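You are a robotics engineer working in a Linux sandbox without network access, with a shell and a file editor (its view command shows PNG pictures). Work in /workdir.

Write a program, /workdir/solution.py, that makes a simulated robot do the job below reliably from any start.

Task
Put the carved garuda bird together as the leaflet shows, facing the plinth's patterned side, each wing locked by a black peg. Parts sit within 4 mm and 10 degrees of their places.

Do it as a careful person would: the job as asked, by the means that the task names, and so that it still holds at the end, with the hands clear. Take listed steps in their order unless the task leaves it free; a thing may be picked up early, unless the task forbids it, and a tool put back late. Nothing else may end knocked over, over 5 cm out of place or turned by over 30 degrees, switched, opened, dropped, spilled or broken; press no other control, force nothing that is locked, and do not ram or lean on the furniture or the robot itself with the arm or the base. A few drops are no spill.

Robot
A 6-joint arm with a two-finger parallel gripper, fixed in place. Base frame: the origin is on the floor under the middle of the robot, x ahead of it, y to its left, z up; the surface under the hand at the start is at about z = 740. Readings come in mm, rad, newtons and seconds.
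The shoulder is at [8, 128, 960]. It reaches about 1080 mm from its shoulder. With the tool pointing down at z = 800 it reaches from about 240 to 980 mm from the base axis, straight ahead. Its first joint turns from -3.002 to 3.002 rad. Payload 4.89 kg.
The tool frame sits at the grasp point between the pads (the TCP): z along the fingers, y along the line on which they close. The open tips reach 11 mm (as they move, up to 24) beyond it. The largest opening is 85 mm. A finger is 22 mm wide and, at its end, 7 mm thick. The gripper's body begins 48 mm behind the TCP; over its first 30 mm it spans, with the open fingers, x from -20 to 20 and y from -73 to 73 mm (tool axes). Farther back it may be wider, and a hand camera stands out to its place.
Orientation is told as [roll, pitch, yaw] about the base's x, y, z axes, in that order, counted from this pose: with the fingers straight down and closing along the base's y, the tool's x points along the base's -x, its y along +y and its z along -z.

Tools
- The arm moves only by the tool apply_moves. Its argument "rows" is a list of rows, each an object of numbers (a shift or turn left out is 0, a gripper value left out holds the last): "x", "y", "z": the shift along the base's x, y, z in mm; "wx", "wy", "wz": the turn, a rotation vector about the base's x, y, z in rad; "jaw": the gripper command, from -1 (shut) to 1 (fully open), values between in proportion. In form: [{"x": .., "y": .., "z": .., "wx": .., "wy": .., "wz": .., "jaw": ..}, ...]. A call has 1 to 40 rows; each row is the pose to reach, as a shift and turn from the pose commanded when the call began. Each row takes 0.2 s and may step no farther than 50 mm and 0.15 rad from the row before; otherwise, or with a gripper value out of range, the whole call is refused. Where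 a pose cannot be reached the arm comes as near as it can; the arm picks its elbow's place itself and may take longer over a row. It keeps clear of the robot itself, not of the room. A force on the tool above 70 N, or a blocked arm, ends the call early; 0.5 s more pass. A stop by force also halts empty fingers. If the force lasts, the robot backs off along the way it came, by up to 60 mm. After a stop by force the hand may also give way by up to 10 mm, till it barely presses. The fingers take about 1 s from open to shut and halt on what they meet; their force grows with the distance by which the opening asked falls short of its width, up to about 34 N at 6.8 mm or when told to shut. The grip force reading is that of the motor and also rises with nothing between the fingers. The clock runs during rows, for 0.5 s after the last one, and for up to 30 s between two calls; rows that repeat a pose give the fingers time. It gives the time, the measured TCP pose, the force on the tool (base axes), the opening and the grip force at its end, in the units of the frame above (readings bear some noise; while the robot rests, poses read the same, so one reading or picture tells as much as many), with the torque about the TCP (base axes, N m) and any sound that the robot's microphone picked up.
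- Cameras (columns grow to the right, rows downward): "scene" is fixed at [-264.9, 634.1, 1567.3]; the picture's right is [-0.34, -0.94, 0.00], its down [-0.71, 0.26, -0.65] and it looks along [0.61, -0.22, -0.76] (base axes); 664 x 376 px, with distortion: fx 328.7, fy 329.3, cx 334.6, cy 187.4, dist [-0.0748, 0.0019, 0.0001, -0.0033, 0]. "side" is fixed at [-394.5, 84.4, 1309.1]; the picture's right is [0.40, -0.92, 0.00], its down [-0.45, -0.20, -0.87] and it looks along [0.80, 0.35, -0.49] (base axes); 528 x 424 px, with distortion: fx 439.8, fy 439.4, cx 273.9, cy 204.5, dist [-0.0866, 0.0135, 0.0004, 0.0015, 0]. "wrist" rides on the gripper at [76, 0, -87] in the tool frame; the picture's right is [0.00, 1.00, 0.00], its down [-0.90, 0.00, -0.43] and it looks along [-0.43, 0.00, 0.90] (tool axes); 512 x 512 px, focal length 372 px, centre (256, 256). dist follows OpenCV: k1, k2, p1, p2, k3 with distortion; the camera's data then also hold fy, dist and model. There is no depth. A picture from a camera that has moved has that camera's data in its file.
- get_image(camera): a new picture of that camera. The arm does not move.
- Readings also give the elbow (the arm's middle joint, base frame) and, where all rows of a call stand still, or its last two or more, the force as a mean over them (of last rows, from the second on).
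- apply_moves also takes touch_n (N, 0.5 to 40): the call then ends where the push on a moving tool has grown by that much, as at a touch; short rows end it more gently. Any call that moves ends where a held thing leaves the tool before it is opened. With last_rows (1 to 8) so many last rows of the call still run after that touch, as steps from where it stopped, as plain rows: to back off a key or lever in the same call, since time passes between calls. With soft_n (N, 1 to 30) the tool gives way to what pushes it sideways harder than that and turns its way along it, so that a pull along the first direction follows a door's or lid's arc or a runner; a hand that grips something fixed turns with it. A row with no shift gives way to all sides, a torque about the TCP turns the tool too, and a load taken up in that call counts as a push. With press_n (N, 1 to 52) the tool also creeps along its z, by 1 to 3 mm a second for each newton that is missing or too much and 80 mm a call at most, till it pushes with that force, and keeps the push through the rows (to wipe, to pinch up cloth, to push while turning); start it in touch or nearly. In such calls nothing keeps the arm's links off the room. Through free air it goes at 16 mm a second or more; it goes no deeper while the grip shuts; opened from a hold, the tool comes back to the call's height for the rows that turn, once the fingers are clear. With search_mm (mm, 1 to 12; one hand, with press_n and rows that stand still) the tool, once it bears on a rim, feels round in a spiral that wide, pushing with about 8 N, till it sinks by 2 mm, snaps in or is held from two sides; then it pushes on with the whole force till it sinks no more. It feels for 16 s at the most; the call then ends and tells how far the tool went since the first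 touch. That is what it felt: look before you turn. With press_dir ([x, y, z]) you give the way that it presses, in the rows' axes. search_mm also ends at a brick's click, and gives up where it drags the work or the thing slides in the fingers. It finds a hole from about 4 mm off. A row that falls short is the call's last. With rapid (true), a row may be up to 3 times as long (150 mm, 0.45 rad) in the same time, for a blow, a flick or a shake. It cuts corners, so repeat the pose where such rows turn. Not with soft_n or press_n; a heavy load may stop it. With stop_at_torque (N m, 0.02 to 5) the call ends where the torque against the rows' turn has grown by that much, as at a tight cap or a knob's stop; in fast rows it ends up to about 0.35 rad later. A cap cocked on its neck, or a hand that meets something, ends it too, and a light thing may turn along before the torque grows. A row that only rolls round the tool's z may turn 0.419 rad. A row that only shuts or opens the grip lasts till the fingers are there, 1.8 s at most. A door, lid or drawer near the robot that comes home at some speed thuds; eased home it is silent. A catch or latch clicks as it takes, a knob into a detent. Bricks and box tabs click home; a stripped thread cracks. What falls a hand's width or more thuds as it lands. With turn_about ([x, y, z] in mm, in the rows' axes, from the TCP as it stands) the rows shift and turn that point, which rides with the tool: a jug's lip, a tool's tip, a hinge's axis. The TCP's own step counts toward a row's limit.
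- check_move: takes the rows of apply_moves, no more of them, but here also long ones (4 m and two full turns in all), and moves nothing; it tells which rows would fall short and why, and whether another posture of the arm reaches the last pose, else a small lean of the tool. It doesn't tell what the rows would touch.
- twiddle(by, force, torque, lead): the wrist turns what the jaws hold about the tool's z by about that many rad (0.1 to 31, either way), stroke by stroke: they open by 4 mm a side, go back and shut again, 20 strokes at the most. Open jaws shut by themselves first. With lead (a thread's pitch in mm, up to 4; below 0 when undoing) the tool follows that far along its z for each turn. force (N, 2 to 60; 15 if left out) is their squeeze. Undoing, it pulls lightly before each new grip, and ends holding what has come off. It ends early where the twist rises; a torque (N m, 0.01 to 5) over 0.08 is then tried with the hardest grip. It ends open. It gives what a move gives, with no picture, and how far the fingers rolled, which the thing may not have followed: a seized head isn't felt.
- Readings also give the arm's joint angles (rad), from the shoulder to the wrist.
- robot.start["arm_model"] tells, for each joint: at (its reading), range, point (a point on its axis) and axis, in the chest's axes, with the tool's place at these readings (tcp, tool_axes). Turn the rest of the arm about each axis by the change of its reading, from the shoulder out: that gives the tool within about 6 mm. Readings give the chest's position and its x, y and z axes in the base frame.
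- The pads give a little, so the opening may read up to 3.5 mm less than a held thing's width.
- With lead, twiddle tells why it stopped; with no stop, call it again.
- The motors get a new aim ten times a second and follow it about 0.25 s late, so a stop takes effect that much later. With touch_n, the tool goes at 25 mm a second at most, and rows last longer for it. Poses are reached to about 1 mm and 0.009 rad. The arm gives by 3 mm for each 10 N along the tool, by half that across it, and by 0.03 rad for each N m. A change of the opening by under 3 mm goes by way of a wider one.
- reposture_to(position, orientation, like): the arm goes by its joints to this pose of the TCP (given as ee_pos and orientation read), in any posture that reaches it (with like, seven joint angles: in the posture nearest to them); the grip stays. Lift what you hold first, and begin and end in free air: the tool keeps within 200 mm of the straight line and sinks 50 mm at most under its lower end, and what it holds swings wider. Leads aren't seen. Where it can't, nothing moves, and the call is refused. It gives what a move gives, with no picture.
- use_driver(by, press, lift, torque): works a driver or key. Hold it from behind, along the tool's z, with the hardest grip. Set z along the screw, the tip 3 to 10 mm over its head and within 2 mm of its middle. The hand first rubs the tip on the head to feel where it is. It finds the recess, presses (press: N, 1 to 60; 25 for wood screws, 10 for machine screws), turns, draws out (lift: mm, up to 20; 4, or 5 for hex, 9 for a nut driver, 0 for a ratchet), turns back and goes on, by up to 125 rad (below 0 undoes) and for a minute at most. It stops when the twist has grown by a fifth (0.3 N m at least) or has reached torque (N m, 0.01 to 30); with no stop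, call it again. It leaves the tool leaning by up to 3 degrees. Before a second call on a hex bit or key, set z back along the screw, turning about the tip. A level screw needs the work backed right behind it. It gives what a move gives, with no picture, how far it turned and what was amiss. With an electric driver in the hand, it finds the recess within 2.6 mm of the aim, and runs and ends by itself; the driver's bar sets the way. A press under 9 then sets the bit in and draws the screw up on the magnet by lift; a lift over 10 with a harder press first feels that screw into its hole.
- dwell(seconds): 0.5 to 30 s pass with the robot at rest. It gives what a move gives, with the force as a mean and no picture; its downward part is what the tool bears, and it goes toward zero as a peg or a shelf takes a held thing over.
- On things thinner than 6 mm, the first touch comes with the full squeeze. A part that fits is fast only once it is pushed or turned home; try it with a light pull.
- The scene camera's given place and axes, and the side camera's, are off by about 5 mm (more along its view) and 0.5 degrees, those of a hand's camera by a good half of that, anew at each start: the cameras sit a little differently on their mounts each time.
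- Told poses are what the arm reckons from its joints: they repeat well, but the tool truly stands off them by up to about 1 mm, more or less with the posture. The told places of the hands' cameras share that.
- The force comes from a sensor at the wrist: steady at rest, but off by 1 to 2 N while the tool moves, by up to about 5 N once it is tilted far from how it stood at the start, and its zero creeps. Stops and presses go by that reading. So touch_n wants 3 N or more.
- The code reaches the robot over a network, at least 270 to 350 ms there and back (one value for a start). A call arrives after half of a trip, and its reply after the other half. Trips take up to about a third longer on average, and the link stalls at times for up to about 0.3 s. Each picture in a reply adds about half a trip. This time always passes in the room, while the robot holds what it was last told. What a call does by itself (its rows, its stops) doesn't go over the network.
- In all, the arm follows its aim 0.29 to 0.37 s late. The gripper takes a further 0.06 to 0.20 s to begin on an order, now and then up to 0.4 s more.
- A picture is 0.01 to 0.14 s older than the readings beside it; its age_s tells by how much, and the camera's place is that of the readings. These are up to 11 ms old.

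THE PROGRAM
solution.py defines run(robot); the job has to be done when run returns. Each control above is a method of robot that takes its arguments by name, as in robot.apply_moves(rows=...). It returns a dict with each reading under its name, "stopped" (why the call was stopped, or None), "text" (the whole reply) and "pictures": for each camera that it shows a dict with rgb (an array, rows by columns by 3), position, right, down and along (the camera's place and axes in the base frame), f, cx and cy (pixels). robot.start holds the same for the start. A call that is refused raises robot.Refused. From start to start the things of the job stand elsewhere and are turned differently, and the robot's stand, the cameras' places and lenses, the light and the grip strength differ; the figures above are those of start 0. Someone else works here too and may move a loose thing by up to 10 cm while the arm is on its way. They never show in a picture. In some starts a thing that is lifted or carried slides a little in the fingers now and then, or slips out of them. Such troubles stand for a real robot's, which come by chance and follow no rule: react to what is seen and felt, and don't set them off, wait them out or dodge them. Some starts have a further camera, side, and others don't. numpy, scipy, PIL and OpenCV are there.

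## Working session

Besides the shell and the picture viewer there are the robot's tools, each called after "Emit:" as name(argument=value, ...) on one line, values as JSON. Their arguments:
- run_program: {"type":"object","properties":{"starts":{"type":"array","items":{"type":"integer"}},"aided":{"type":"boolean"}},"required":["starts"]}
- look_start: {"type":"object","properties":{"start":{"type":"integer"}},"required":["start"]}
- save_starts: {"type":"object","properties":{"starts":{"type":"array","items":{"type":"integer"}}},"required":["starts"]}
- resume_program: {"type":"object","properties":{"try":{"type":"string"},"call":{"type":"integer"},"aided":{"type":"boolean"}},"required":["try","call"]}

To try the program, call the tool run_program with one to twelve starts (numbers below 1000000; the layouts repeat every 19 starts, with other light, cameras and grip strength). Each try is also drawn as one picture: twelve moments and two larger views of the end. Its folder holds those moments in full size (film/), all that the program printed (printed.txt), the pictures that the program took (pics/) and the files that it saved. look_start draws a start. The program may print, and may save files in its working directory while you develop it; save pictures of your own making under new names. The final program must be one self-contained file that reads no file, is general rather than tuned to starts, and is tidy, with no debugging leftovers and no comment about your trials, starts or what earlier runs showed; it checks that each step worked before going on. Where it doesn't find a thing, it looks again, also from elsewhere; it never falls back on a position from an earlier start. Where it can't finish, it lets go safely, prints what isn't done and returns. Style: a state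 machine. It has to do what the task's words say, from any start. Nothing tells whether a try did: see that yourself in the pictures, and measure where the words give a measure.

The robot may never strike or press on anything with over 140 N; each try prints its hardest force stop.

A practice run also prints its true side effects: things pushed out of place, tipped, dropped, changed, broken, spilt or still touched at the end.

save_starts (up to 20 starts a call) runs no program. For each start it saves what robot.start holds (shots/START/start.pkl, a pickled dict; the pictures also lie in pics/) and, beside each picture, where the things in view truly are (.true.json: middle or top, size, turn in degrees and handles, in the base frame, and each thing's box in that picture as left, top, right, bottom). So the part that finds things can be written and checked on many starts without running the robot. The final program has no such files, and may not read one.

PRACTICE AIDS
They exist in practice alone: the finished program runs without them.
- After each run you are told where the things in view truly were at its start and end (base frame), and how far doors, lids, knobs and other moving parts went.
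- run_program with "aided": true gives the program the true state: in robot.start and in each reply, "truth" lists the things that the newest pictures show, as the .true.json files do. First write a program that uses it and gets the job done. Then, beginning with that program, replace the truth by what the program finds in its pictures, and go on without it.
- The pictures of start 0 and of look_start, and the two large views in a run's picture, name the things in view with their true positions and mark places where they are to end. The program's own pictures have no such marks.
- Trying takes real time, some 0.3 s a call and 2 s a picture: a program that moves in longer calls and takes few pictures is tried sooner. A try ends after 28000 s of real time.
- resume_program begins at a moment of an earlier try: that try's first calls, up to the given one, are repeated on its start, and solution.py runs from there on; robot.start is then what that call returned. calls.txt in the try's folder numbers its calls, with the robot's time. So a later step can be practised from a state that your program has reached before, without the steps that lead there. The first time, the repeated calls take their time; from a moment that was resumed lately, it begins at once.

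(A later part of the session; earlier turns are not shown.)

```bash
cd /workdir && cat src/g_space.py src/h_grasps.py
```

```text
# ----------------------------------------------------------------------------
# Free space, and ways through it.
# ----------------------------------------------------------------------------

TRAVEL_HEIGHT = TABLE_Z + 110


def line(start, end, step):
    """Poses from just after the start to the end, near enough to each other to be rows."""
    count = max(length((end - start)[:3, 3]) / step, length(turn_between(start, end)) / 0.14)
    count = int(np.ceil(count - 1e-6))
    return [blend(start, end, k / count) for k in range(1, count + 1)]


def sweep(start, end, straightness, step):
    """Poses that turn as the joints would turn, on a more or less straight way."""
    first, last = joints_for(start, 0), joints_for(end, 0)
    if first is None or last is None:
        return None
    count = int(max(length((end - start)[:3, 3]) / step, np.abs(last - first).max() / 0.12)) + 1
    poses = [start]
    for share in np.arange(1, count + 1) / count:
        frame = arm_frames(first + share * (last - first))[3]
        frame[:3, 3] += straightness * (blend(start, end, share) - frame)[:3, 3]
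        poses += line(poses[-1], frame, step)
    return poses[1:]


def raised(frame, height):
    return shift(z=max(0.0, height - frame[2, 3])) @ frame


def toward_easy_reach(tool):
    radius = (tool[:3, 3] - BASE) * (1, 1, 0)
    return unit(radius) * np.sign(EASY_REACH - length(radius))


def ascent(start, height, step):
    """Poses from a start up to a height, and toward easy reach where the joints need that."""
    poses, easier, aside = [start], toward_easy_reach(start), 0
    for frame in line(start, raised(start, height), step):
        aside += next((more for more in range(0, 50, 10)
                       if joints_for(shift(*easier * (aside + more - 10)) @ frame) is not None), 0)
        poses += line(poses[-1], shift(*easier * aside) @ frame, step)
    return poses


class Space:
    """The room that some things on the table leave to the arm."""

    def __init__(self, open_floor, things, floor=TABLE_Z + 20):
        self.floor = floor
        # The stand and the leaflet, but for its foot, are known less well than the rest.
        large = np.vstack([STAND.cloud, *[t.cloud for t in things if t.kind == 'leaflet']])
        foot = large[:, 2] < TABLE_Z + 25
        self.fine = np.vstack([large[foot], *[t.cloud for t in things if t.kind != 'leaflet']])
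        self.coarse = large[~foot]
        self.boards = [t for t in things if t.kind in FURNITURE]
        self.sparse = np.vstack([self.fine[::12], self.coarse[::3]])
        self.walls = ConvexHull(open_floor[:, :2]).equations

    def to_walls(self, points):
        return -(points[:, :2] @ self.walls[:, :2].T + self.walls[:, 2]).max()

    def leeway(self, joints):
        """How far the arm keeps from the room, the things and itself."""
        if joints is None:
            return -np.inf
        links = arm_links(joints)
        wrist = links[4:].reshape(-1, 3)
        hand = hand_at(arm_frames(joints)[3], WIDE_OPEN).vertices
        return min(self.to_walls(wrist) - 60, self.to_walls(hand) - 15,
                   wrist[:, 2].min() - TABLE_Z - 60,
                   distance_to_lines(hand, links[:3]) - 65,
                   distance_to_lines(wrist, links[:3]) - 110,
                   distance_to_lines(hand, links[3:4]) - 45,
                   distance_to_lines(self.sparse, links[3:]) - 75)

    def reaches(self, tool, passing=False):
        """Whether the arm has leeway enough to stop at a pose, or just to pass through it."""
        if passing:
            return self.leeway(joints_for(tool, 0)) > 5
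        return self.leeway(joints_for(tool)) > 15

    def retreat(self, tool):
        """A pose a little back along the fingers, and aside if the arm needs that for leeway."""
        asides = (np.zeros(3), *ring(20, 0, count=8), *ring(50, 0, count=8))
        backs = [shift(*aside) @ tool @ shift(z=-30) for aside in asides]
        return max([*backs, tool], key=lambda back: min(self.leeway(joints_for(back)), 16))

    def clearance(self, thing, within=25.0):
        corners = thing.vertices
        return min(thing.distance(self.fine, within), thing.distance(self.coarse, within + 10) - 10,
                   *[board.distance(corners, within) for board in self.boards])

    def is_clear(self, tool, load, margin, height=TABLE_Z):
        """Whether the things that ride on the tool are clear of the others, and above a height."""
        return all(thing.vertices[:, 2].min() >= height and self.clearance(thing, margin) > margin - 1e-6
                   for thing in (rider.at(tool @ rider.pose) for rider in load))

    def passes(self, poses, load, margin, height=TABLE_Z):
        return (all(self.is_clear(tool, load, margin, height) for tool in poses)
                and all(self.reaches(tool, passing=True) for tool in poses))

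    def in_the_open(self, tool, load):
        """A pose, moved back or else aside if that brings it out from under something."""
        def room(way):
            moved = shift(*way * 20) @ tool
            return min(self.clearance(rider.at(moved @ rider.pose)) for rider in load)

        def has_headroom(moved):
            return all(self.is_clear(shift(z=up) @ moved, load, 1.0) for up in (10, 25, 45, 70, 100))

        if has_headroom(tool):
            return tool
        for way in (-tool[:3, 2], *sorted(ring(1, 0, count=8), key=room, reverse=True)):
            for moved in (shift(*way * distance) @ tool for distance in range(20, 181, 20)):
                if not self.passes([moved], load, 1.0):
                    break
                if has_headroom(moved):
                    return moved
        return tool

    def ways(self, start, end, load, step):
        """Clear ways from one pose to another, up, across and down, the straightest first."""
        out, into = self.in_the_open(start, load), self.in_the_open(end, load)
        floor = max(self.floor, TRAVEL_HEIGHT * (length((into - out)[:2, 3]) > 150))
        for straightness in (1.0, 0.5, 0.0):
            for height in np.arange(min(out[2, 3], into[2, 3]), TABLE_Z + 480, 20):
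                up, down = ascent(out, height, step), ascent(into, height, step)[::-1]
                across = sweep(up[-1], down[0], straightness, step)
                if across and self.passes([up[-1], *across], load, 18.0, floor):
                    up, down = line(start, out, step) + up[1:], down[1:] + line(into, end, step)
                    if self.passes(up + down, load, 1.0):
                        yield up + across + down
                    break

    def lowered(self, start, way, load, step):
        """A way brought down over the things beneath it, so that nothing has far to fall."""
        lows = []
        for tool in way[:-1]:
            while self.passes([shift(z=-10) @ tool], load, 22.0, self.floor):
                tool = shift(z=-10) @ tool
            lows.append(tool[2, 3])
        heights = ndimage.maximum_filter1d([start[2, 3], *lows, way[-1][2, 3]], 3)
        poses = [start]
        for tool, height in zip(way, heights[1:]):
            poses += line(poses[-1], shift(z=min(0.0, height - tool[2, 3])) @ tool, step)
        return poses[1:] if len(poses) > 1 and self.passes(poses[1:], load, 1.0) else way


def vantage(target, distance, azimuth, elevation):
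    """The tool's pose from which the camera looks at a point, with the fingers above it."""
    along = heading(azimuth) * np.cos(elevation) - EZ * np.sin(elevation)
    right = heading(azimuth + np.pi / 2)
    camera = pose(np.c_[right, np.cross(along, right), along], target - along * distance)
    return camera @ inverse(CAMERA_MOUNT)


def effort(start, end):
    """Roughly how long it takes to go between two poses that are both in reach."""
    first, last = joints_for(start, 0), joints_for(end, 0)
    return 0.0 if first is None else np.abs(last - first) @ (2, 2, 1, 0.5, 1, 1)


# ----------------------------------------------------------------------------
# Grasps that suit both where a part lies and where it is to go.
# ----------------------------------------------------------------------------

# Where a part can be pinched: the middle, the line of closing (None for any line across
# a round part), the width, and how much worse than the best pinch that is.
PINCHES = {
    'leg': [((0, 0, 57), None, 22, 0), ((0, 0, 73), None, 8, 4)],
    'body': [((0, 0, 32), EX, 56, 0), ((0, 0, 20), EX, 56, 2),
             *[((x, y, 28), EZ, 56, 2) for x, y in ((0, -25), (0, 25), (-14, 0), (14, 0),
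                                                    (-10, -23), (10, -23), (-10, 23), (10, 23))]],
    'wing': [((48, 0, 14), EY, 7, 0), ((65, 0, 30), EY, 7, 1), ((85, 0, 35), EY, 7, 2),
             ((100, 0, 62), EY, 7, 4), ((66, 0, 15), (-0.54, 0, 0.84), 68, 4),
             ((1, 0, 0), EZ, 12, 3)],
    'peg': [((0, 0, 37.5), None, 12, 0), ((0, 0, 16), None, 5, 5), ((0, 0, 7), None, 5, 8),
            ((0, 0, 23.5), EZ, 47, 7)],
    'tail': [((0, 0, 62), EY, 7, 0), ((0, 0, 80), EY, 7, 1), ((0, 0, 97), EY, 7, 3),
             ((0, 0, 78), EX, 75, 4), ((0, 0, 7), EX, 16, 7)],
    'neck': [((0, 0, 37), None, 20, 0), ((0, 0, 18), None, 25, 3), ((0, 0, 28), EZ, 56, 7)],
    'head': [((0, 0, 16), EX, 34, 0), ((0, -10, 14), EY, 60, 3), ((0, 0, 16), EZ, 32, 3)],
    'crest': [((0, 0, 28), EY, 7, 0), ((0, 0, 28), EX, 42, 4), ((0, 0, 5), EX, 14, 6),
              ((0, 0, 22.5), EZ, 45, 7)]}

# Where on the pad the pinch lies: across it, back from its tip, and how much worse that is.
PAD_SPOTS = [(0, 14, 0), (0, 9, 0.2), (0, 6, 0.5), (0, 4, 1), (0, 2.2, 3),
             *[(side * x, back, cost) for side in SIDES
               for x, back, cost in ((5, 4, 1.2), (7.7, 3.3, 1.5), (9.5, 1.5, 5))]]
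APPROACH = 45.0
STAND_OFF = 25.0
LOOSE_DEPTH = {'peg': 12.0}
OVERHANGING = ('tail', 'neck', 'crest')


class Grasp:
    """The tool's pose in a part's frame, with what it takes to come and go."""

    def __init__(self, frame, point, width, cost):
        self.frame, self.point, self.width, self.cost = frame, point, width, cost
        self.opening, self.lift, self.skew = WIDE_OPEN, 0.0, 0.0

    def on(self, part):
        """The tool's pose to grip a part with; if that is skew, the fingers turn the part square."""
        return part.pose @ self.frame @ turn(self.skew * EZ)

    def is_like(self, other):
        return length(self.point - other.point) < 5 and length((self.frame - other.frame)[:3, :3]) < 0.2


class Plan:
    """A grasp, and where and how far to open it again: at a place, or on the table."""

    def __init__(self, grasp, goal, opening, place=None, short=0.0, cost=0.0):
        self.grasp, self.goal, self.opening = copy.copy(grasp), goal, opening
        self.place, self.short, self.cost = place, short, cost

    def halt(self):
        """The part's pose at the end of the carry, a little before its goal."""
        if self.place:
            return self.place.drawn_out(self.goal, self.place.depth + STAND_OFF)
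        return shift(z=STAND_OFF) @ self.goal


def cheapest(plans):
    return sorted(plans, key=lambda plan: plan.cost)


def lean_cost(tool):
    return (np.arccos(np.clip(-tool[2, 2], -1, 1)) / (45 * DEG)) ** 2


def blindness(grasp, place):
    """How much worse a grasp is because the fingers or the part itself hide its tenon."""
    camera = grasp.frame @ CAMERA_MOUNT
    tip, pinch = apply(inverse(camera), [place.tip, grasp.point])
    slant = np.arccos(unit(place.tip - camera[:3, 3]) @ place.way)
    return (8 * ramp(tip[1] / tip[2] - pinch[1] / pinch[2], -0.08, 0.05)
            + 3 * ramp(slant, 47 * DEG, 30 * DEG) * (place.kind in OVERHANGING))


def above_table(tool, opening):
    return (hand_shape(opening).vertices @ tool[2, :3]).min() + tool[2, 3] - TABLE_Z


def closing_lines(part, axis):
    if axis is not None:
        return [side * unit(axis) for side in SIDES]
    if abs(part.pose[2, 2]) > 0.94:
        return [heading(angle * DEG) for angle in range(0, 360, 30)]
    level = unit(np.cross(part.pose[2, :3], EZ))
    return [side * apply(turn(angle * DEG * EZ), level) for side in SIDES for angle in (0, -20, 20)]


def grasps_of(part):
    """The grasps that keep the hand above the table, the best and least tried first."""
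    grasps, sunk = [], max(0.0, TABLE_Z - part.vertices[:, 2].min())
    for point, axis, width, cost in PINCHES[part.kind]:
        for closing in closing_lines(part, axis):
            across = unit(np.cross(closing, -EZ if abs(closing[2]) < 0.6 else EY))
            pinch = pose(np.c_[across, closing, np.cross(across, closing)], point)
            for angle, (x, back, extra) in itertools.product(range(0, 360, 15), PAD_SPOTS):
                frame = pinch @ turn(angle * DEG * EY) @ shift(-x, 0, back - finger_tip(width))
                tool = part.pose @ frame
                if tool[2, 2] < 0 and above_table(tool, width) + sunk > 0.7:
                    price = cost + extra + lean_cost(tool) + 3 * abs(tool[2, 1])
                    grasps.append(Grasp(frame, np.array(point, float), width, price))
    for grasp in grasps:
        grasp.cost += 2 * max(0, sum(map(grasp.is_like, part.tried)) - 1)
    return sorted(grasps, key=lambda grasp: grasp.cost)


def room_to_open(part, grasp, space, extras, skew=0.0):
    """The first opening with which the hand can come and go, and its clearance; or None."""
    tool = part.pose @ grasp.frame @ turn(skew * EZ)
    backed = [tool @ shift(z=-distance) for distance in (0, 12, 27, APPROACH)]
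    if not (space.reaches(tool) and space.reaches(backed[-1])):
        return None
    clearance = space.clearance(hand_at(tool, grasp.width), 6.0)
    for extra in extras if clearance > 0.6 else ():
        opening = min(WIDE_OPEN, grasp.width + extra)
        hands = [hand_at(frame, opening) for frame in backed]
        least = min(space.clearance(hand, clearance) for hand in hands)
        if (least > min(clearance - 0.1, extra / 5)
                and all(hand.distance(part.cloud, 2) > 1 for hand in hands)):
            return opening, least
    return None


def takes(part, grasp, space):
    """The clearance with which a grasp can take a part where it lies, or None."""
    grasp.skew = next((skew for skew in np.array([0, -3.5, 3.5, -7, 7]) * DEG
                       if joints_for(part.pose @ grasp.frame @ turn(skew * EZ)) is not None), 0.0)
    tool, shut = grasp.on(part), [hand_at(np.eye(4), grasp.width)]
    room = (hand_at(part.pose @ grasp.frame, grasp.width + 2).distance(part.cloud, 1) > 0
            and room_to_open(part, grasp, space, (24, 14, 8, 4), grasp.skew))
    lifts = room and list(itertools.takewhile(
        lambda lift: space.passes([shift(z=lift) @ tool], shut, 0.6), (5, 12, 25)))
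    if not lifts:
        return None
    free = (lift for lift in lifts[::-1] if space.is_clear(shift(z=lift), [part], 1.0))
    grasp.opening, grasp.lift = room[0], next(free, lifts[-1])
    return room[1]


def leaves(part, grasp, place, goal, space):
    """A plan to fit a part at a place with a grasp, and its clearance; or None."""
    for short in np.arange(0, LOOSE_DEPTH.get(part.kind, 0) + 1, 3):
        frame = place.drawn_out(goal, short)
        room = (above_table(frame @ grasp.frame, grasp.width) > 5
                and room_to_open(part.at(frame), grasp, space, (16, 10, 6)))
        way_in = [place.drawn_out(goal, out) @ grasp.frame
                  for out in np.linspace(short, place.depth + STAND_OFF, 5)]
        if room and space.passes(way_in, [hand_at(np.eye(4), grasp.width)], 1.0):
            return Plan(grasp, goal, room[0], place, short), room[1]
    return None


def fitting_plans(part, goals, space, lean, most=60):
    """Plans that fit a part at one of some places with at most this lean, the best first."""
    options = []
    for grasp, (place, poses) in itertools.product(grasps_of(part), goals.items()):
        if ((place.tip - grasp.point) @ place.way > place.depth
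                and -(poses[0] @ grasp.frame)[2, 2] > np.cos(lean)):
            cost = grasp.cost + blindness(grasp, place) + lean_cost(poses[0] @ grasp.frame)
            options += [(cost, grasp, place, goal) for goal in poses]
    plans, taken = [], functools.cache(lambda grasp: takes(part, grasp, space))
    for cost, grasp, place, goal in sorted(options, key=lambda option: option[0]):
        if len(plans) >= most or (len(plans) >= 6 and cost > cheapest(plans)[0].cost):
            break
        found = taken(grasp) and leaves(part, grasp, place, goal, space)
        if found:
            plan, clearance = found
            roll = max(abs(joints_for(tool)[5])
                       for tool in (grasp.on(part), place.drawn_out(goal, plan.short) @ grasp.frame))
            plan.cost = (cost + 2 / taken(grasp) + 3 / clearance + plan.short / 10
                         + 6 / plan.opening + (roll / 2.7) ** 8 + 15 * abs(grasp.skew))
            plans.append(plan)
    return cheapest(plans)


@functools.cache
def balanced_corners(kind):
    """A part's corners, counted from its centre of mass."""
    return SHAPES[kind].vertices - SHAPES[kind].skin(1500)[0].mean(0)


def on_table(kind, frame):
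    return shift(z=TABLE_Z - apply(frame, SHAPES[kind].vertices)[:, 2].min()) @ frame


@functools.cache
def rests(kind):
    """The poses in which a part stays put on the table over the origin, the most upright first."""
    corners, found = balanced_corners(kind), []
    planes = ConvexHull(corners).equations
    for plane in planes[np.argsort(-planes[:, 3])]:
        frame = turn(turn_onto(plane[:3], -EZ))
        rocked = (apply(frame, corners) @ unit(ring(0.12, -1, count=8)).T).max(0)
        if rocked.min() > -plane[3] and all(other[2, :3] @ frame[2, :3] < 0.8 for other in found):
            found.append(on_table(kind, frame @ shift(*-SHAPES[kind].centre)))
    return sorted(found, key=tilt_of)


def letting_go(kind, rest, grasp):
    """The plan to leave a part in a rest, or tipped so that it falls back into it; or None."""
    axis = unit(np.cross(EZ, (rest @ grasp.frame)[:3, 2]))
    frames = [on_table(kind, turn(angle * DEG * axis, TABLE_Z * EZ) @ rest) for angle in range(0, 76, 15)]
    heights = [-(balanced_corners(kind) @ frame[2, :3]).min() for frame in frames]
    for steps, frame in enumerate(frames[:-1]):
        if steps and not heights[steps - 1] < heights[steps] < heights[steps + 1]:
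            break
        tool = frame @ grasp.frame
        drop = max(0, *[0.5 - above_table(tool, grasp.width + extra) for extra in (0, 10)])
        if drop < 4 and tool[2, 2] < 0:
            cost = grasp.cost + lean_cost(tool) + 2 * drop + 1.5 * steps
            return Plan(grasp, shift(z=drop) @ frame, grasp.width, cost=cost)
    return None


def resting_plans(part, space, spots):
    """The best plan to set a part down at each station: a way to rest, a spot and a turn."""
    grasps, plans = [grasp for grasp in grasps_of(part) if takes(part, grasp, space)], {}
    for way, rest in enumerate(rests(part.kind)):
        ends = []
        for end in cheapest(filter(None, (letting_go(part.kind, rest, grasp) for grasp in grasps))):
            if len(ends) < 10 and not any(end.grasp.is_like(other.grasp) for other in ends):
                ends.append(end)
        for spot, yaw, end in itertools.product(map(tuple, spots), np.arange(0, 360, 45) * DEG, ends):
            goal, grasp = upright((*spot[:2], 0), yaw) @ end.goal, end.grasp
            room = (way, spot, yaw) not in plans and room_to_open(part.at(goal), grasp, space, (16, 10, 6))
            if room:
                cost = end.cost + effort(grasp.on(part), goal @ grasp.frame) / 4
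                plans[way, spot, yaw] = Plan(grasp, goal, room[0], cost=cost)
    return dict(sorted(plans.items(), key=lambda entry: entry[1].cost))


def routes(part, goals, space, spots):
    """The first plans of the ways to a part's place, direct or by way of the table, the safest first."""
    def lying(station):
        way, spot, yaw = station
        return part.at(upright((*spot[:2], 0), yaw) @ rests(part.kind)[way])

    @functools.cache
    def moves(station):
        return resting_plans(lying(station), space, [station[1]]) if station else resting_plans(part, space, spots)

    @functools.cache
    def onward(station, lean, stops):
        """The first few plans that lead on from a station with so many stops, with their whole cost."""
        most = 1 if station else 12
        if not stops:
            plans = fitting_plans(lying(station) if station else part, goals, space, lean * DEG, most ** 2)
            return [(plan.cost, plan) for plan in plans[:most]]
        found = ((plan.cost + cost, plan) for later, plan in moves(station).items()
                 for cost, _ in onward(later, lean, stops - 1))
        return sorted(itertools.islice(found, most), key=lambda entry: entry[0])

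    for lean, stops in itertools.product((62, 96), (0, 1, 2)):
        yield from (plan for _, plan in onward(None, lean, stops))
    yield from sorted(moves(None).values(), key=lambda plan: tilt_of(plan.goal) + np.random.random())


def shoves(part, space, handiness):
    """Ways to push a part out of a tight spot with shut fingers: the tool's first and last pose."""
    others = space.clearance(part.at(shift(z=2) @ part.pose), 0.0)
    slides = []
    for way in map(heading, np.arange(0, 360, 10) * DEG):
        slides += list(itertools.takewhile(
            lambda slide: space.clearance(part.at(shift(*slide + 2 * EZ) @ part.pose), 0.0) > others - 3,
            np.outer((15, 30, 45, 60), way)))[1::2]
    slides = np.reshape(slides, (-1, 3))
    slides = slides[np.argsort(-handiness(part, part.centre + slides))]
    turns = [turn(lean * DEG * heading(side * DEG)) @ turn(roll * DEG * EZ) @ DOWN
             for lean in (0, 20, 40, 60, 75) for side in range(0, 360 if lean else 1, 30)
             for roll in range(0, 360, 90)]
    fingers, bottom = [hand_at(np.eye(4), 0)], max(TABLE_Z, part.vertices[:, 2].min())
    for slide, frame, aside in itertools.product(slides[:24:2], turns, (0, -7, 7, -12, 12)):
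        way = unit(slide)
        tool = (upright(part.centre + aside * np.cross(EZ, way), np.arctan2(way[1], way[0]))
                @ frame @ shift(z=-finger_tip(0)))
        tool = shift(z=bottom + 1.5 - TABLE_Z - above_table(tool, 0)) @ tool
        if hand_at(tool, 0).distance(part.cloud, 1) < -1 and space.passes([tool], fingers, 1.0):
            start = next(frame for frame in (shift(*-way * back) @ tool for back in itertools.count(10, 4))
                         if hand_at(frame, 0).distance(part.cloud, 4) > 3)
            end = shift(*slide) @ start
            if space.passes(line(start @ shift(z=-APPROACH), start, 12) + line(start, end, 8), fingers, 1.0):
                yield start, end
```

```bash
cd /workdir && cat src/c_parts.py; cat dev/trace.py; cat dev/build.sh
```

```text
# ----------------------------------------------------------------------------
# The kit. Each part has z up and its front toward -y, as it sits in the bird.
# ----------------------------------------------------------------------------

TABLE_Z = 740.0
SIDES = (-1, 1)
PEG_HEAD = 38.5 * EZ


def tenon(width, depth, height):
    return block(WOOD, (width - 2, depth - 2, 0), (width, depth, 1.2), (width, depth, height))


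def plinth_shape():
    holes = [Mark(rectangle(10.6, 10.6, 28, 15 * side, 5)) for side in SIDES]
    pattern = Mark(rectangle(150, 14, -60, 0, 14)[:, [0, 2, 1]], -EY, PATTERN)
    return Shape([block(BROWN, (170, 120, 0), (170, 120, 28))], [*holes, pattern])


def leg_shape():
    toes = [rod(GOLD, (0, 0, 20.6), 3.7, (x, y, 18.7), 1.9)
            for x, y in ((0, -23), (8, -18), (-8, -18), (0, 13))]
    return Shape([tenon(10, 10, 17.4), *toes,
                  turned(GOLD, (7.9, 17.4), (7.9, 17.8), (4.9, 23.4)),
                  turned(GOLD, (4.9, 23.4), (4.9, 37.6)),
                  turned(RUSSET, (6, 37.6), (9, 45), (11.2, 57), (10, 66.5)),
                  turned(WOOD, (4, 66.5), (4, 78.9), (2.6, 81))])


def body_shape():
    trunk = oval(WOOD, (23.3, 35.7, 0), (27.3, 40.5, 7), (30.2, 44.4, 16), (31.3, 46.7, 30),
                 (29.3, 43.2, 44), (24.1, 36, 56), half_width=28)
    flower = np.vstack([ring(radius, z, y=32.2) for radius, z in ((11, -38), (10.6, -44.8), (4, -47.3))])
    holes = [Mark(rectangle(10.6, 10.6, 56, 0, -20)), Mark(rectangle(16.6, 7.6, 56, 0, 26))]
    for side in SIDES:
        holes += [Mark(ring(2.85, 56, 18 * side, 4, count=16)),
                  Mark(rectangle(12.7, 12.7, 28 * side, 4, 36.4)[:, [2, 0, 1]], side * EX),
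                  Mark(ring(4.2, 0, 15 * side, -2, count=16), -EZ)]
    return Shape([trunk, Solid(flower[:, [0, 2, 1]], GOLD)], holes)


def wing_shape():
    """The origin is in the middle of the peg's hole, and the wing's tip toward +x."""
    stub = np.vstack([rectangle(5, 5, -11.8), rectangle(12.1, 12.1, -7), rectangle(12.1, 12.1, 10.4)])
    root = [(27.4, -15.5), (28.6, 0), (24.7, 12), (16.8, 20.3)]
    blade = [(83.2, -14.5), (97.4, 2), (106.7, 16), (115, 44), (108.6, 82.6), (72.3, 61.8), (36.3, 37.8)]
    return Shape([Solid(stub[:, [2, 0, 1]], WOOD),
                  plate(GOLD, 6.6, [(10.4, -15.7), (10.4, 13.7), *root]),
                  plate(RUSSET, 6.2, root + blade)],
                 [Mark(ring(2.7, 6.05 * side, count=16), side * EZ) for side in SIDES])


def peg_shape():
    return Shape([turned(WOOD, (1.25, 0), (2.55, 2.2), (2.55, 32)),
                  turned(BLACK, (5.85, 32), (5.85, 43), (2.7, 47))])


def tail_shape():
    root = [(11.2, 14), (19.8, 29), (10, 33.5)]
    blade = [(19.8, 29), (34, 54), (37.5, 80), (28.3, 92), (19, 102.6), (0, 109.2)]
    return Shape([tenon(16, 7, 14), plate(GOLD, 6, root + mirrored(root)),
                  plate(RUSSET, 5.4, blade + mirrored(blade))])


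def neck_shape():
    return Shape([tenon(10, 10, 13.7), turned(GOLD, (12.4, 13.7), (12.4, 20.1)),
                  turned(WOOD, (12.3, 20.1), (12.3, 22), (8.9, 30)),
                  turned(WOOD, (8.9, 30), (9.3, 44.4)),
                  block(WOOD, (8, 8, 44.4), (8, 8, 54.3), (6.2, 6.2, 56))])


def head_shape():
    solids = [oval(WOOD, (11.1, 14.9, 0), (14.7, 19, 7), (15.85, 20.25, 16), (14.3, 18.3, 25),
                   (10.1, 13.3, 32)),
              rod(GOLD, (0, -17, 18.2), 7.4, (0, -29.2, 18.3), 5.9),
              rod(GOLD, (0, -29.2, 18.3), 5.7, (0, -36.1, 13.3), 3.9),
              rod(GOLD, (0, -36.1, 13.3), 3.7, (0, -36.7, 6.6), 1.1),
              rod(GOLD, (0, -15, 7), 4.9, (0, -28, 6.2), 2)]
    for side in SIDES:
        solids += [rod(RUSSET, (13.3 * side, 1.9, 14), 4, (12.6 * side, 19.1, 26.1), 1.4),
                   rod(WHITE, (10.1 * side, -8.6, 21.3), 4.7, (11.1 * side, -9.1, 21.3), 4.7)]
    return Shape(solids, [Mark(rectangle(6.6, 14.6, 32)), Mark(rectangle(8.6, 8.6, 0), -EZ)])


def crest_shape():
    root = [(11.2, 11), (8, 16.6), (0, 19.4)]
    outer = [(0, 11), (11.2, 11), (20.7, 27.9), (15.8, 30.7)]
    inner = [(0, 11), (15.8, 30.7), (12.5, 40), (6.7, 39.8)]
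    middle = [(0, 11), (6.7, 39.8), (0, 45.5), (-6.7, 39.8)]
    feathers = [outer, inner, middle, mirrored(inner), mirrored(outer)]
    return Shape([tenon(14, 6, 11), plate(GOLD, 6.5, root + mirrored(root)),
                  *[plate(RED, 6.2, feather) for feather in feathers]])


def leg_holder_shape():
    holes = [Mark(rectangle(11.2, 11.2, 22, x, 42.5)) for x in (-75, 0, 75)]
    holes += [Mark(ring(3, 22, x, -42.5, count=12)) for x in (-80, -25)]
    return Shape([block(WOOD, (220, 145, 0), (220, 145, 22))],
                 [*holes, Mark(rectangle(15, 7, 22, 75, -42.5))])


def wing_holder_shape():
    slots = [Mark(rectangle(105, 8.4, 12, 57, -45)), Mark(rectangle(105, 8.4, 12, -42, 50)),
             Mark(rectangle(17, 8, 26, -90, -50))]
    return Shape([block(WOOD, (250, 150, 0), (250, 150, 12)),
                  block(WOOD, (44, 36, 12), (44, 36, 26), x=-90, y=-50)], slots)


def leaflet_shape():
    ribs = [Solid([(126 * side + x, y, z) for x in SIDES for y, z in ((-90, 2), (90, 2), (8, 178))], PRINT)
            for side in SIDES]
    return Shape([prism(PRINT, 420, [(-96, 0), (-93, 0), (52, 265), (55, 263)]),
                  prism(PRINT, 420, [(-90, 0), (96, 0), (-90, 2), (96, 2)]), *ribs])


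SHAPES = {'plinth': plinth_shape(), 'leg': leg_shape(), 'body': body_shape(),
          'wing': wing_shape(), 'peg': peg_shape(), 'tail': tail_shape(), 'neck': neck_shape(),
          'head': head_shape(), 'crest': crest_shape(), 'leg holder': leg_holder_shape(),
          'wing holder': wing_holder_shape(), 'leaflet': leaflet_shape()}
FURNITURE = ('plinth', 'wing holder', 'leg holder', 'leaflet')
PARTS = ('wing', 'wing', 'tail', 'body', 'head', 'leg', 'leg', 'neck', 'crest', 'peg', 'peg')
SYMMETRY = {'peg': 36, 'tail': 2, 'neck': 4, 'crest': 2}
TWISTING, ROLLING = ('leg', 'neck', 'head'), ('head',)
HEIGHT_IN_HOLDER = {'wing': 20.0, 'tail': 12.0, 'crest': 11.0, 'peg': 3.5}

# The holders' slots: for which part, where, and how it is turned there.
SLOTS = {'wing holder': (('wing', 12, 50, np.pi), ('wing', 8, -45, 0), ('tail', -90, -49, 0)),
         'leg holder': (('crest', 75, -43, 0), ('peg', -25, -42.5, 0), ('peg', -80, -42.5, 0))}


def same_poses(kind, frame):
    """All the poses in which a part is just the same as in this one."""
    count = SYMMETRY.get(kind, 1)
    return [frame @ turn(2 * np.pi * k / count * EZ) for k in range(count)]


def nearest_same(kind, frame, other):
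    return max(same_poses(kind, frame), key=lambda same: (same * other)[:3, :3].sum())


class Place:
    """Where a part sits in its parent, which way it goes in, and how deep."""

    def __init__(self, name, parent, seat, depth, way=-EZ, tip=(0, 0, 0)):
        self.name, self.kind, self.parent = name, name.split()[-1], parent
        self.seat, self.depth, self.way, self.tip = seat, depth, way, np.array(tip, float)

    def drawn_out(self, frame, distance):
        return frame @ shift(*-self.way * distance)

    def misfit(self, frame, goal):
        """How far a part is short of its goal, how far beside its way there, and how skew."""
        goal = nearest_same(self.kind, goal, frame)
        offset = self.tip - apply(inverse(goal) @ frame, self.tip)
        gap = offset @ self.way
        skew = inverse(goal) @ frame
        angle = tilt_of(skew) if self.kind == 'peg' else length(turn_between(goal, frame))
        return gap, length(offset - gap * self.way), angle


# The leaflet's steps, in their order.
PLACES = {place.name: place for place in (
    Place('left leg', 'plinth', shift(15, 5, 11), 17),
    Place('right leg', 'plinth', shift(-15, 5, 11), 17),
    Place('body', 'plinth', shift(0, 7, 77.7), 14.3),
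    Place('left wing', 'body', upright((18, 4, 36.4), 0), 22, -EX, (-12, 0, 0)),
    Place('right wing', 'body', upright((-18, 4, 36.4), np.pi), 22, -EX, (-12, 0, 0)),
    Place('left peg', 'body', shift(18, 4, 24), 32),
    Place('right peg', 'body', shift(-18, 4, 24), 32),
    Place('tail', 'body', shift(0, 26, 42), 14),
    Place('neck', 'body', shift(0, -20, 43.2), 12.8),
    Place('head', 'neck', shift(0, 0, 44.4), 11.6),
    Place('crest', 'head', upright((0, 0, 21), np.pi / 2), 11))}


# ---- development trace ----
import sys, time, pickle, os, io, traceback, resource
np.set_printoptions(precision=2, suppress=True, linewidth=200)
cv2.setNumThreads(1)
exec(open('/workdir/dev/tools.py').read())
RNG = np.random.default_rng(); SEEN = set(); NOW = None
class Tap:
    def __init__(s, robot): s.r = robot; s.start = robot.start; s.Refused = robot.Refused; s.n = 0; s.truth = robot.start.get('truth'); s.clock = 0; s.pics = 0
    def __getattr__(s, name):
        def call(**kw):
            t = time.time()
            pl = JOB.plan and JOB.plan.place
            forced = name == 'apply_moves' and NOW == 'CARRY' and pl and len(kw['rows']) > 8 and len(JOB.scene.bird) not in SEEN
            if forced:
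                SEEN.add(len(JOB.scene.bird)); forced = RNG.random() < DROPS.get(pl.kind, 0)
            if forced:
                k = RNG.integers(1, len(kw['rows']) - 1); R = kw['rows']; jaw = min(1., 2 * (JOB.arm.opening + 10) / 85 - 1)
                kw = dict(rows=(R[:k] + [dict(r, jaw=jaw) for r in (R[k:k + 2] + [R[k + 1]] * 3)])[-40:] if k < 36 else R[:35] + [dict(R[34], jaw=jaw)] * 5)
                o = s.r.apply_moves(**kw); s.n += 1; o['stopped'] = 'the held thing left the tool'
                print(f'    #{s.n} FORCED DROP {pl.name} at', o['ee_pos']); return o
            try: o = getattr(s.r, name)(**kw)
            except s.Refused as e:
                s.n += 1; print(f'    #{s.n} {name} REFUSED {e}'); raise
            s.n += 1; s.truth = o.get('truth') or s.truth; s.clock = o.get('clock', s.clock)
            if name == 'apply_moves':
                r = kw['rows'][-1]
                print(f"    #{s.n} move {len(kw['rows'])} {np.round([r[k] for k in 'xyz'],1)} j{r.get('jaw',9):.1f} t{kw.get('touch_n')} -> {o['ee_pos']} F{o['force']} w{o['width']} {o['stopped'] or ''}", *[f'{k}:{v}' for k, v in o.items() if k not in s.start and 'joints allow' not in k and k != 'mean force'])
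            elif name == 'get_image':
                s.pic = o['pictures'][kw['camera']]
            elif name == 'check_move':
                if 'would fall short' in o: 
                    import re; r = kw['rows'][int(re.search(r'row (\d+)', o['text'])[1]) - 1]; A = JOB.arm.aim
                    T = pose(turn([r['wx'], r['wy'], r['wz']])[:3, :3] @ A[:3, :3], A[:3, 3] + [r[k] for k in 'xyz'])
                    print(f'    #{s.n} check q', joints_for(T), o['text'][:200])
            else: print(f'    #{s.n} {name}', o['text'][:200].replace('\n', ' '))
            return o
        return call
def truth_near(kind, p):
    c = [t for t in (TAP.truth or []) if NAMES.get(t['name']) == kind]
    return min(c, key=lambda t: length(np.array(t['centre']) - p)) if c else None
def vs(thing):
    c = apply(thing.pose, TC[thing.kind]); t = truth_near(thing.kind, c)
    return show(thing) + (f" | err {np.round(c - t['centre'], 1)} tyaw {t['yaw']:.0f} ttilt {t['tilt']}" if t else '')
def wrap_fn(owner, name, after):
    f = owner[name] if isinstance(owner, dict) else getattr(owner, name)
    def g(*a, **k):
        t = time.process_time(); o = f(*a, **k); after(o, time.process_time() - t, *a, **k); return o
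    if isinstance(owner, dict): owner[name] = g
    else: setattr(owner, name, g)
def on_look(v, dt, arm, *a, **k):
    v.n = TAP.n; os.makedirs('v', exist_ok=True)
    p = dict(TAP.pic); p['rgb'] = cv2.imencode('.png', p['rgb'], [cv2.IMWRITE_PNG_COMPRESSION, 1])[1]
    dump(dict(pic=p, opening=arm.opening, mount=arm.mount, cast=np.median(arm.casts, axis=0), truth=TAP.truth, job=JOB), f'v/{TAP.n:04d}.pkl')
    print(f'    #{TAP.n} look eye {np.round(v.eye)}')
def on_like(o, dt, thing, B):
    if sys._getframe(2).f_code.co_name in ('<lambda>', 'best_fit'): return
    print(f'      like {o:.2f} [{sys._getframe(2).f_code.co_name}] {vs(thing)}')
def on_best(o, dt, G, *a, **k):
    print(f'      best {o[1]:.2f} [{sys._getframe(2).f_code.co_name} {len(G)}] {vs(o[0])}')
wrap_fn(globals(), 'best_fit', on_best)
def on_sight(o, dt, job, *a, **k):
    o = job.misfit(); pl = job.plan.place; H = job.arm.tool @ job.arm.held.pose; G = nearest_same(pl.kind, job.plan.goal, H)
    g0 = job.arm.held.first; h = job.arm.held.pose
    print(f'  sight {dt:.1f}s out {o[0] - pl.depth:.1f} gap {o[0]:.1f} tipoff {apply(inverse(G) @ H, pl.tip) - pl.tip} ang {o[2] / DEG:.1f} inhand {apply(h, job.plan.grasp.point) - apply(g0, job.plan.grasp.point)} {turn_between(g0, h) / DEG}')
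    for n in {'plinth', pl.parent}: print('      ', vs(job.scene.bird[n]))
def on_plans(o, dt, part, *a, **k):
    print(f'  plans {len(o)} {dt:.1f}s')
    for p in (o[:1] if isinstance(o, list) else []):
        g = p.grasp; print(f'     {p.place and p.place.name} w{g.width} open {g.opening}/{p.opening} lift {g.lift} cost {g.cost:.1f} short {p.short} tcp {g.frame[:3, 3]} z {g.frame[:3, 2]} y {g.frame[:3, 1]} lean {np.arccos(-(part.pose @ g.frame)[2, 2] * .99999) / DEG:.0f}/{np.arccos(-(p.goal @ g.frame)[2, 2] * .99999) / DEG:.0f}')
def on_seated(o, dt, lk, place, *a, **k):
    o, mer = o
    if o: m = lk.scene.misfit(place, o); print(f'  SEATED {place.name} like {mer:.2f} gap {m[0]:.2f} beside {m[1]:.2f} ang {m[2] / DEG:.1f} {vs(o)}')
wrap_fn(Arm, 'look', on_look); wrap_fn(globals(), 'likeness', on_like); wrap_fn(Job, 'sight', on_sight)
wrap_fn(Lookout, 'find_seated', on_seated)
wrap_fn(HeldPart, '__init__', lambda o, dt, h, *a: setattr(h, 'first', h.pose))
wrap_fn(HeldPart, 'track', lambda o, dt, h, b, *a: print(f'      held {o:.2f} {dt:.1f}s {vs(h.at(b.view.tool @ h.pose))}'))
for _n in ('fitting_plans', 'resting_plans'):
    if _n in globals(): wrap_fn(globals(), _n, on_plans)
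SETBACKS = (Mishap,)
def run(robot):
    global TAP, JOB, NOW
    out = sys.stdout; sys.stdout = open('log.txt', 'w', buffering=1)
    TAP = Tap(robot); JOB = job = Job(TAP); state = State.SURVEY; t0 = time.time()
    if RESUME:
        d = undump(RESUME, TAP); JOB = job = d['job']; state = State[d['state']]; TAP.n = d['n']
    try:
        while state is not State.DONE:
            os.makedirs('s', exist_ok=True); dump(dict(job=job, state=state.name, n=TAP.n), f's/{TAP.n:04d}_{state.name}.pkl')
            print(f'== {state.name} {job.part and job.part.kind} #{TAP.n} clock {TAP.clock} cpu {time.process_time():.0f} real {time.time() - t0:.0f}')
            if eval(STOP): break
            NOW = state.name; last, state = state, job.step(state)
            if last.name in ('SURVEY', 'SEARCH', 'CALIBRATE', 'FINISH'):
                D = inverse(CAMERA_MOUNT) @ job.arm.mount; print('  mount', D[:3, 3], turn_between(np.eye(4), D) / DEG, 'missing', job.scene.missing(FURNITURE + PARTS))
                for t in job.scene.things(): print('   HAVE', vs(t))
    except Exception:
        traceback.print_exc(file=sys.stdout); print(traceback.format_exc().splitlines()[-1], file=out)
    msg = f'END {state.name} undone {[p.name for p in job.undone()]} clock {TAP.clock} cpu {time.process_time():.0f} real {time.time() - t0:.0f} MB {resource.getrusage(0).ru_maxrss // 1024}'
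    print(msg); print(msg, file=out); sys.stdout = out
#!/bin/bash
# usage: build.sh [STOP expr] [resume pickle]
cd /workdir
cat src/*.py > solution.py
python3 - "$1" "$2" >> solution.py <<'P'
import sys
print(f'\nSTOP = {sys.argv[1] or "False"!r}\nRESUME = {sys.argv[2] and "/workdir/"+sys.argv[2]!r}')
import os
print(f'DROPS = dict({os.environ.get("DROPS","")})')
P
cat dev/trace.py >> solution.py
python3 dev/names.py; python3 -c "import solution" && echo built
```

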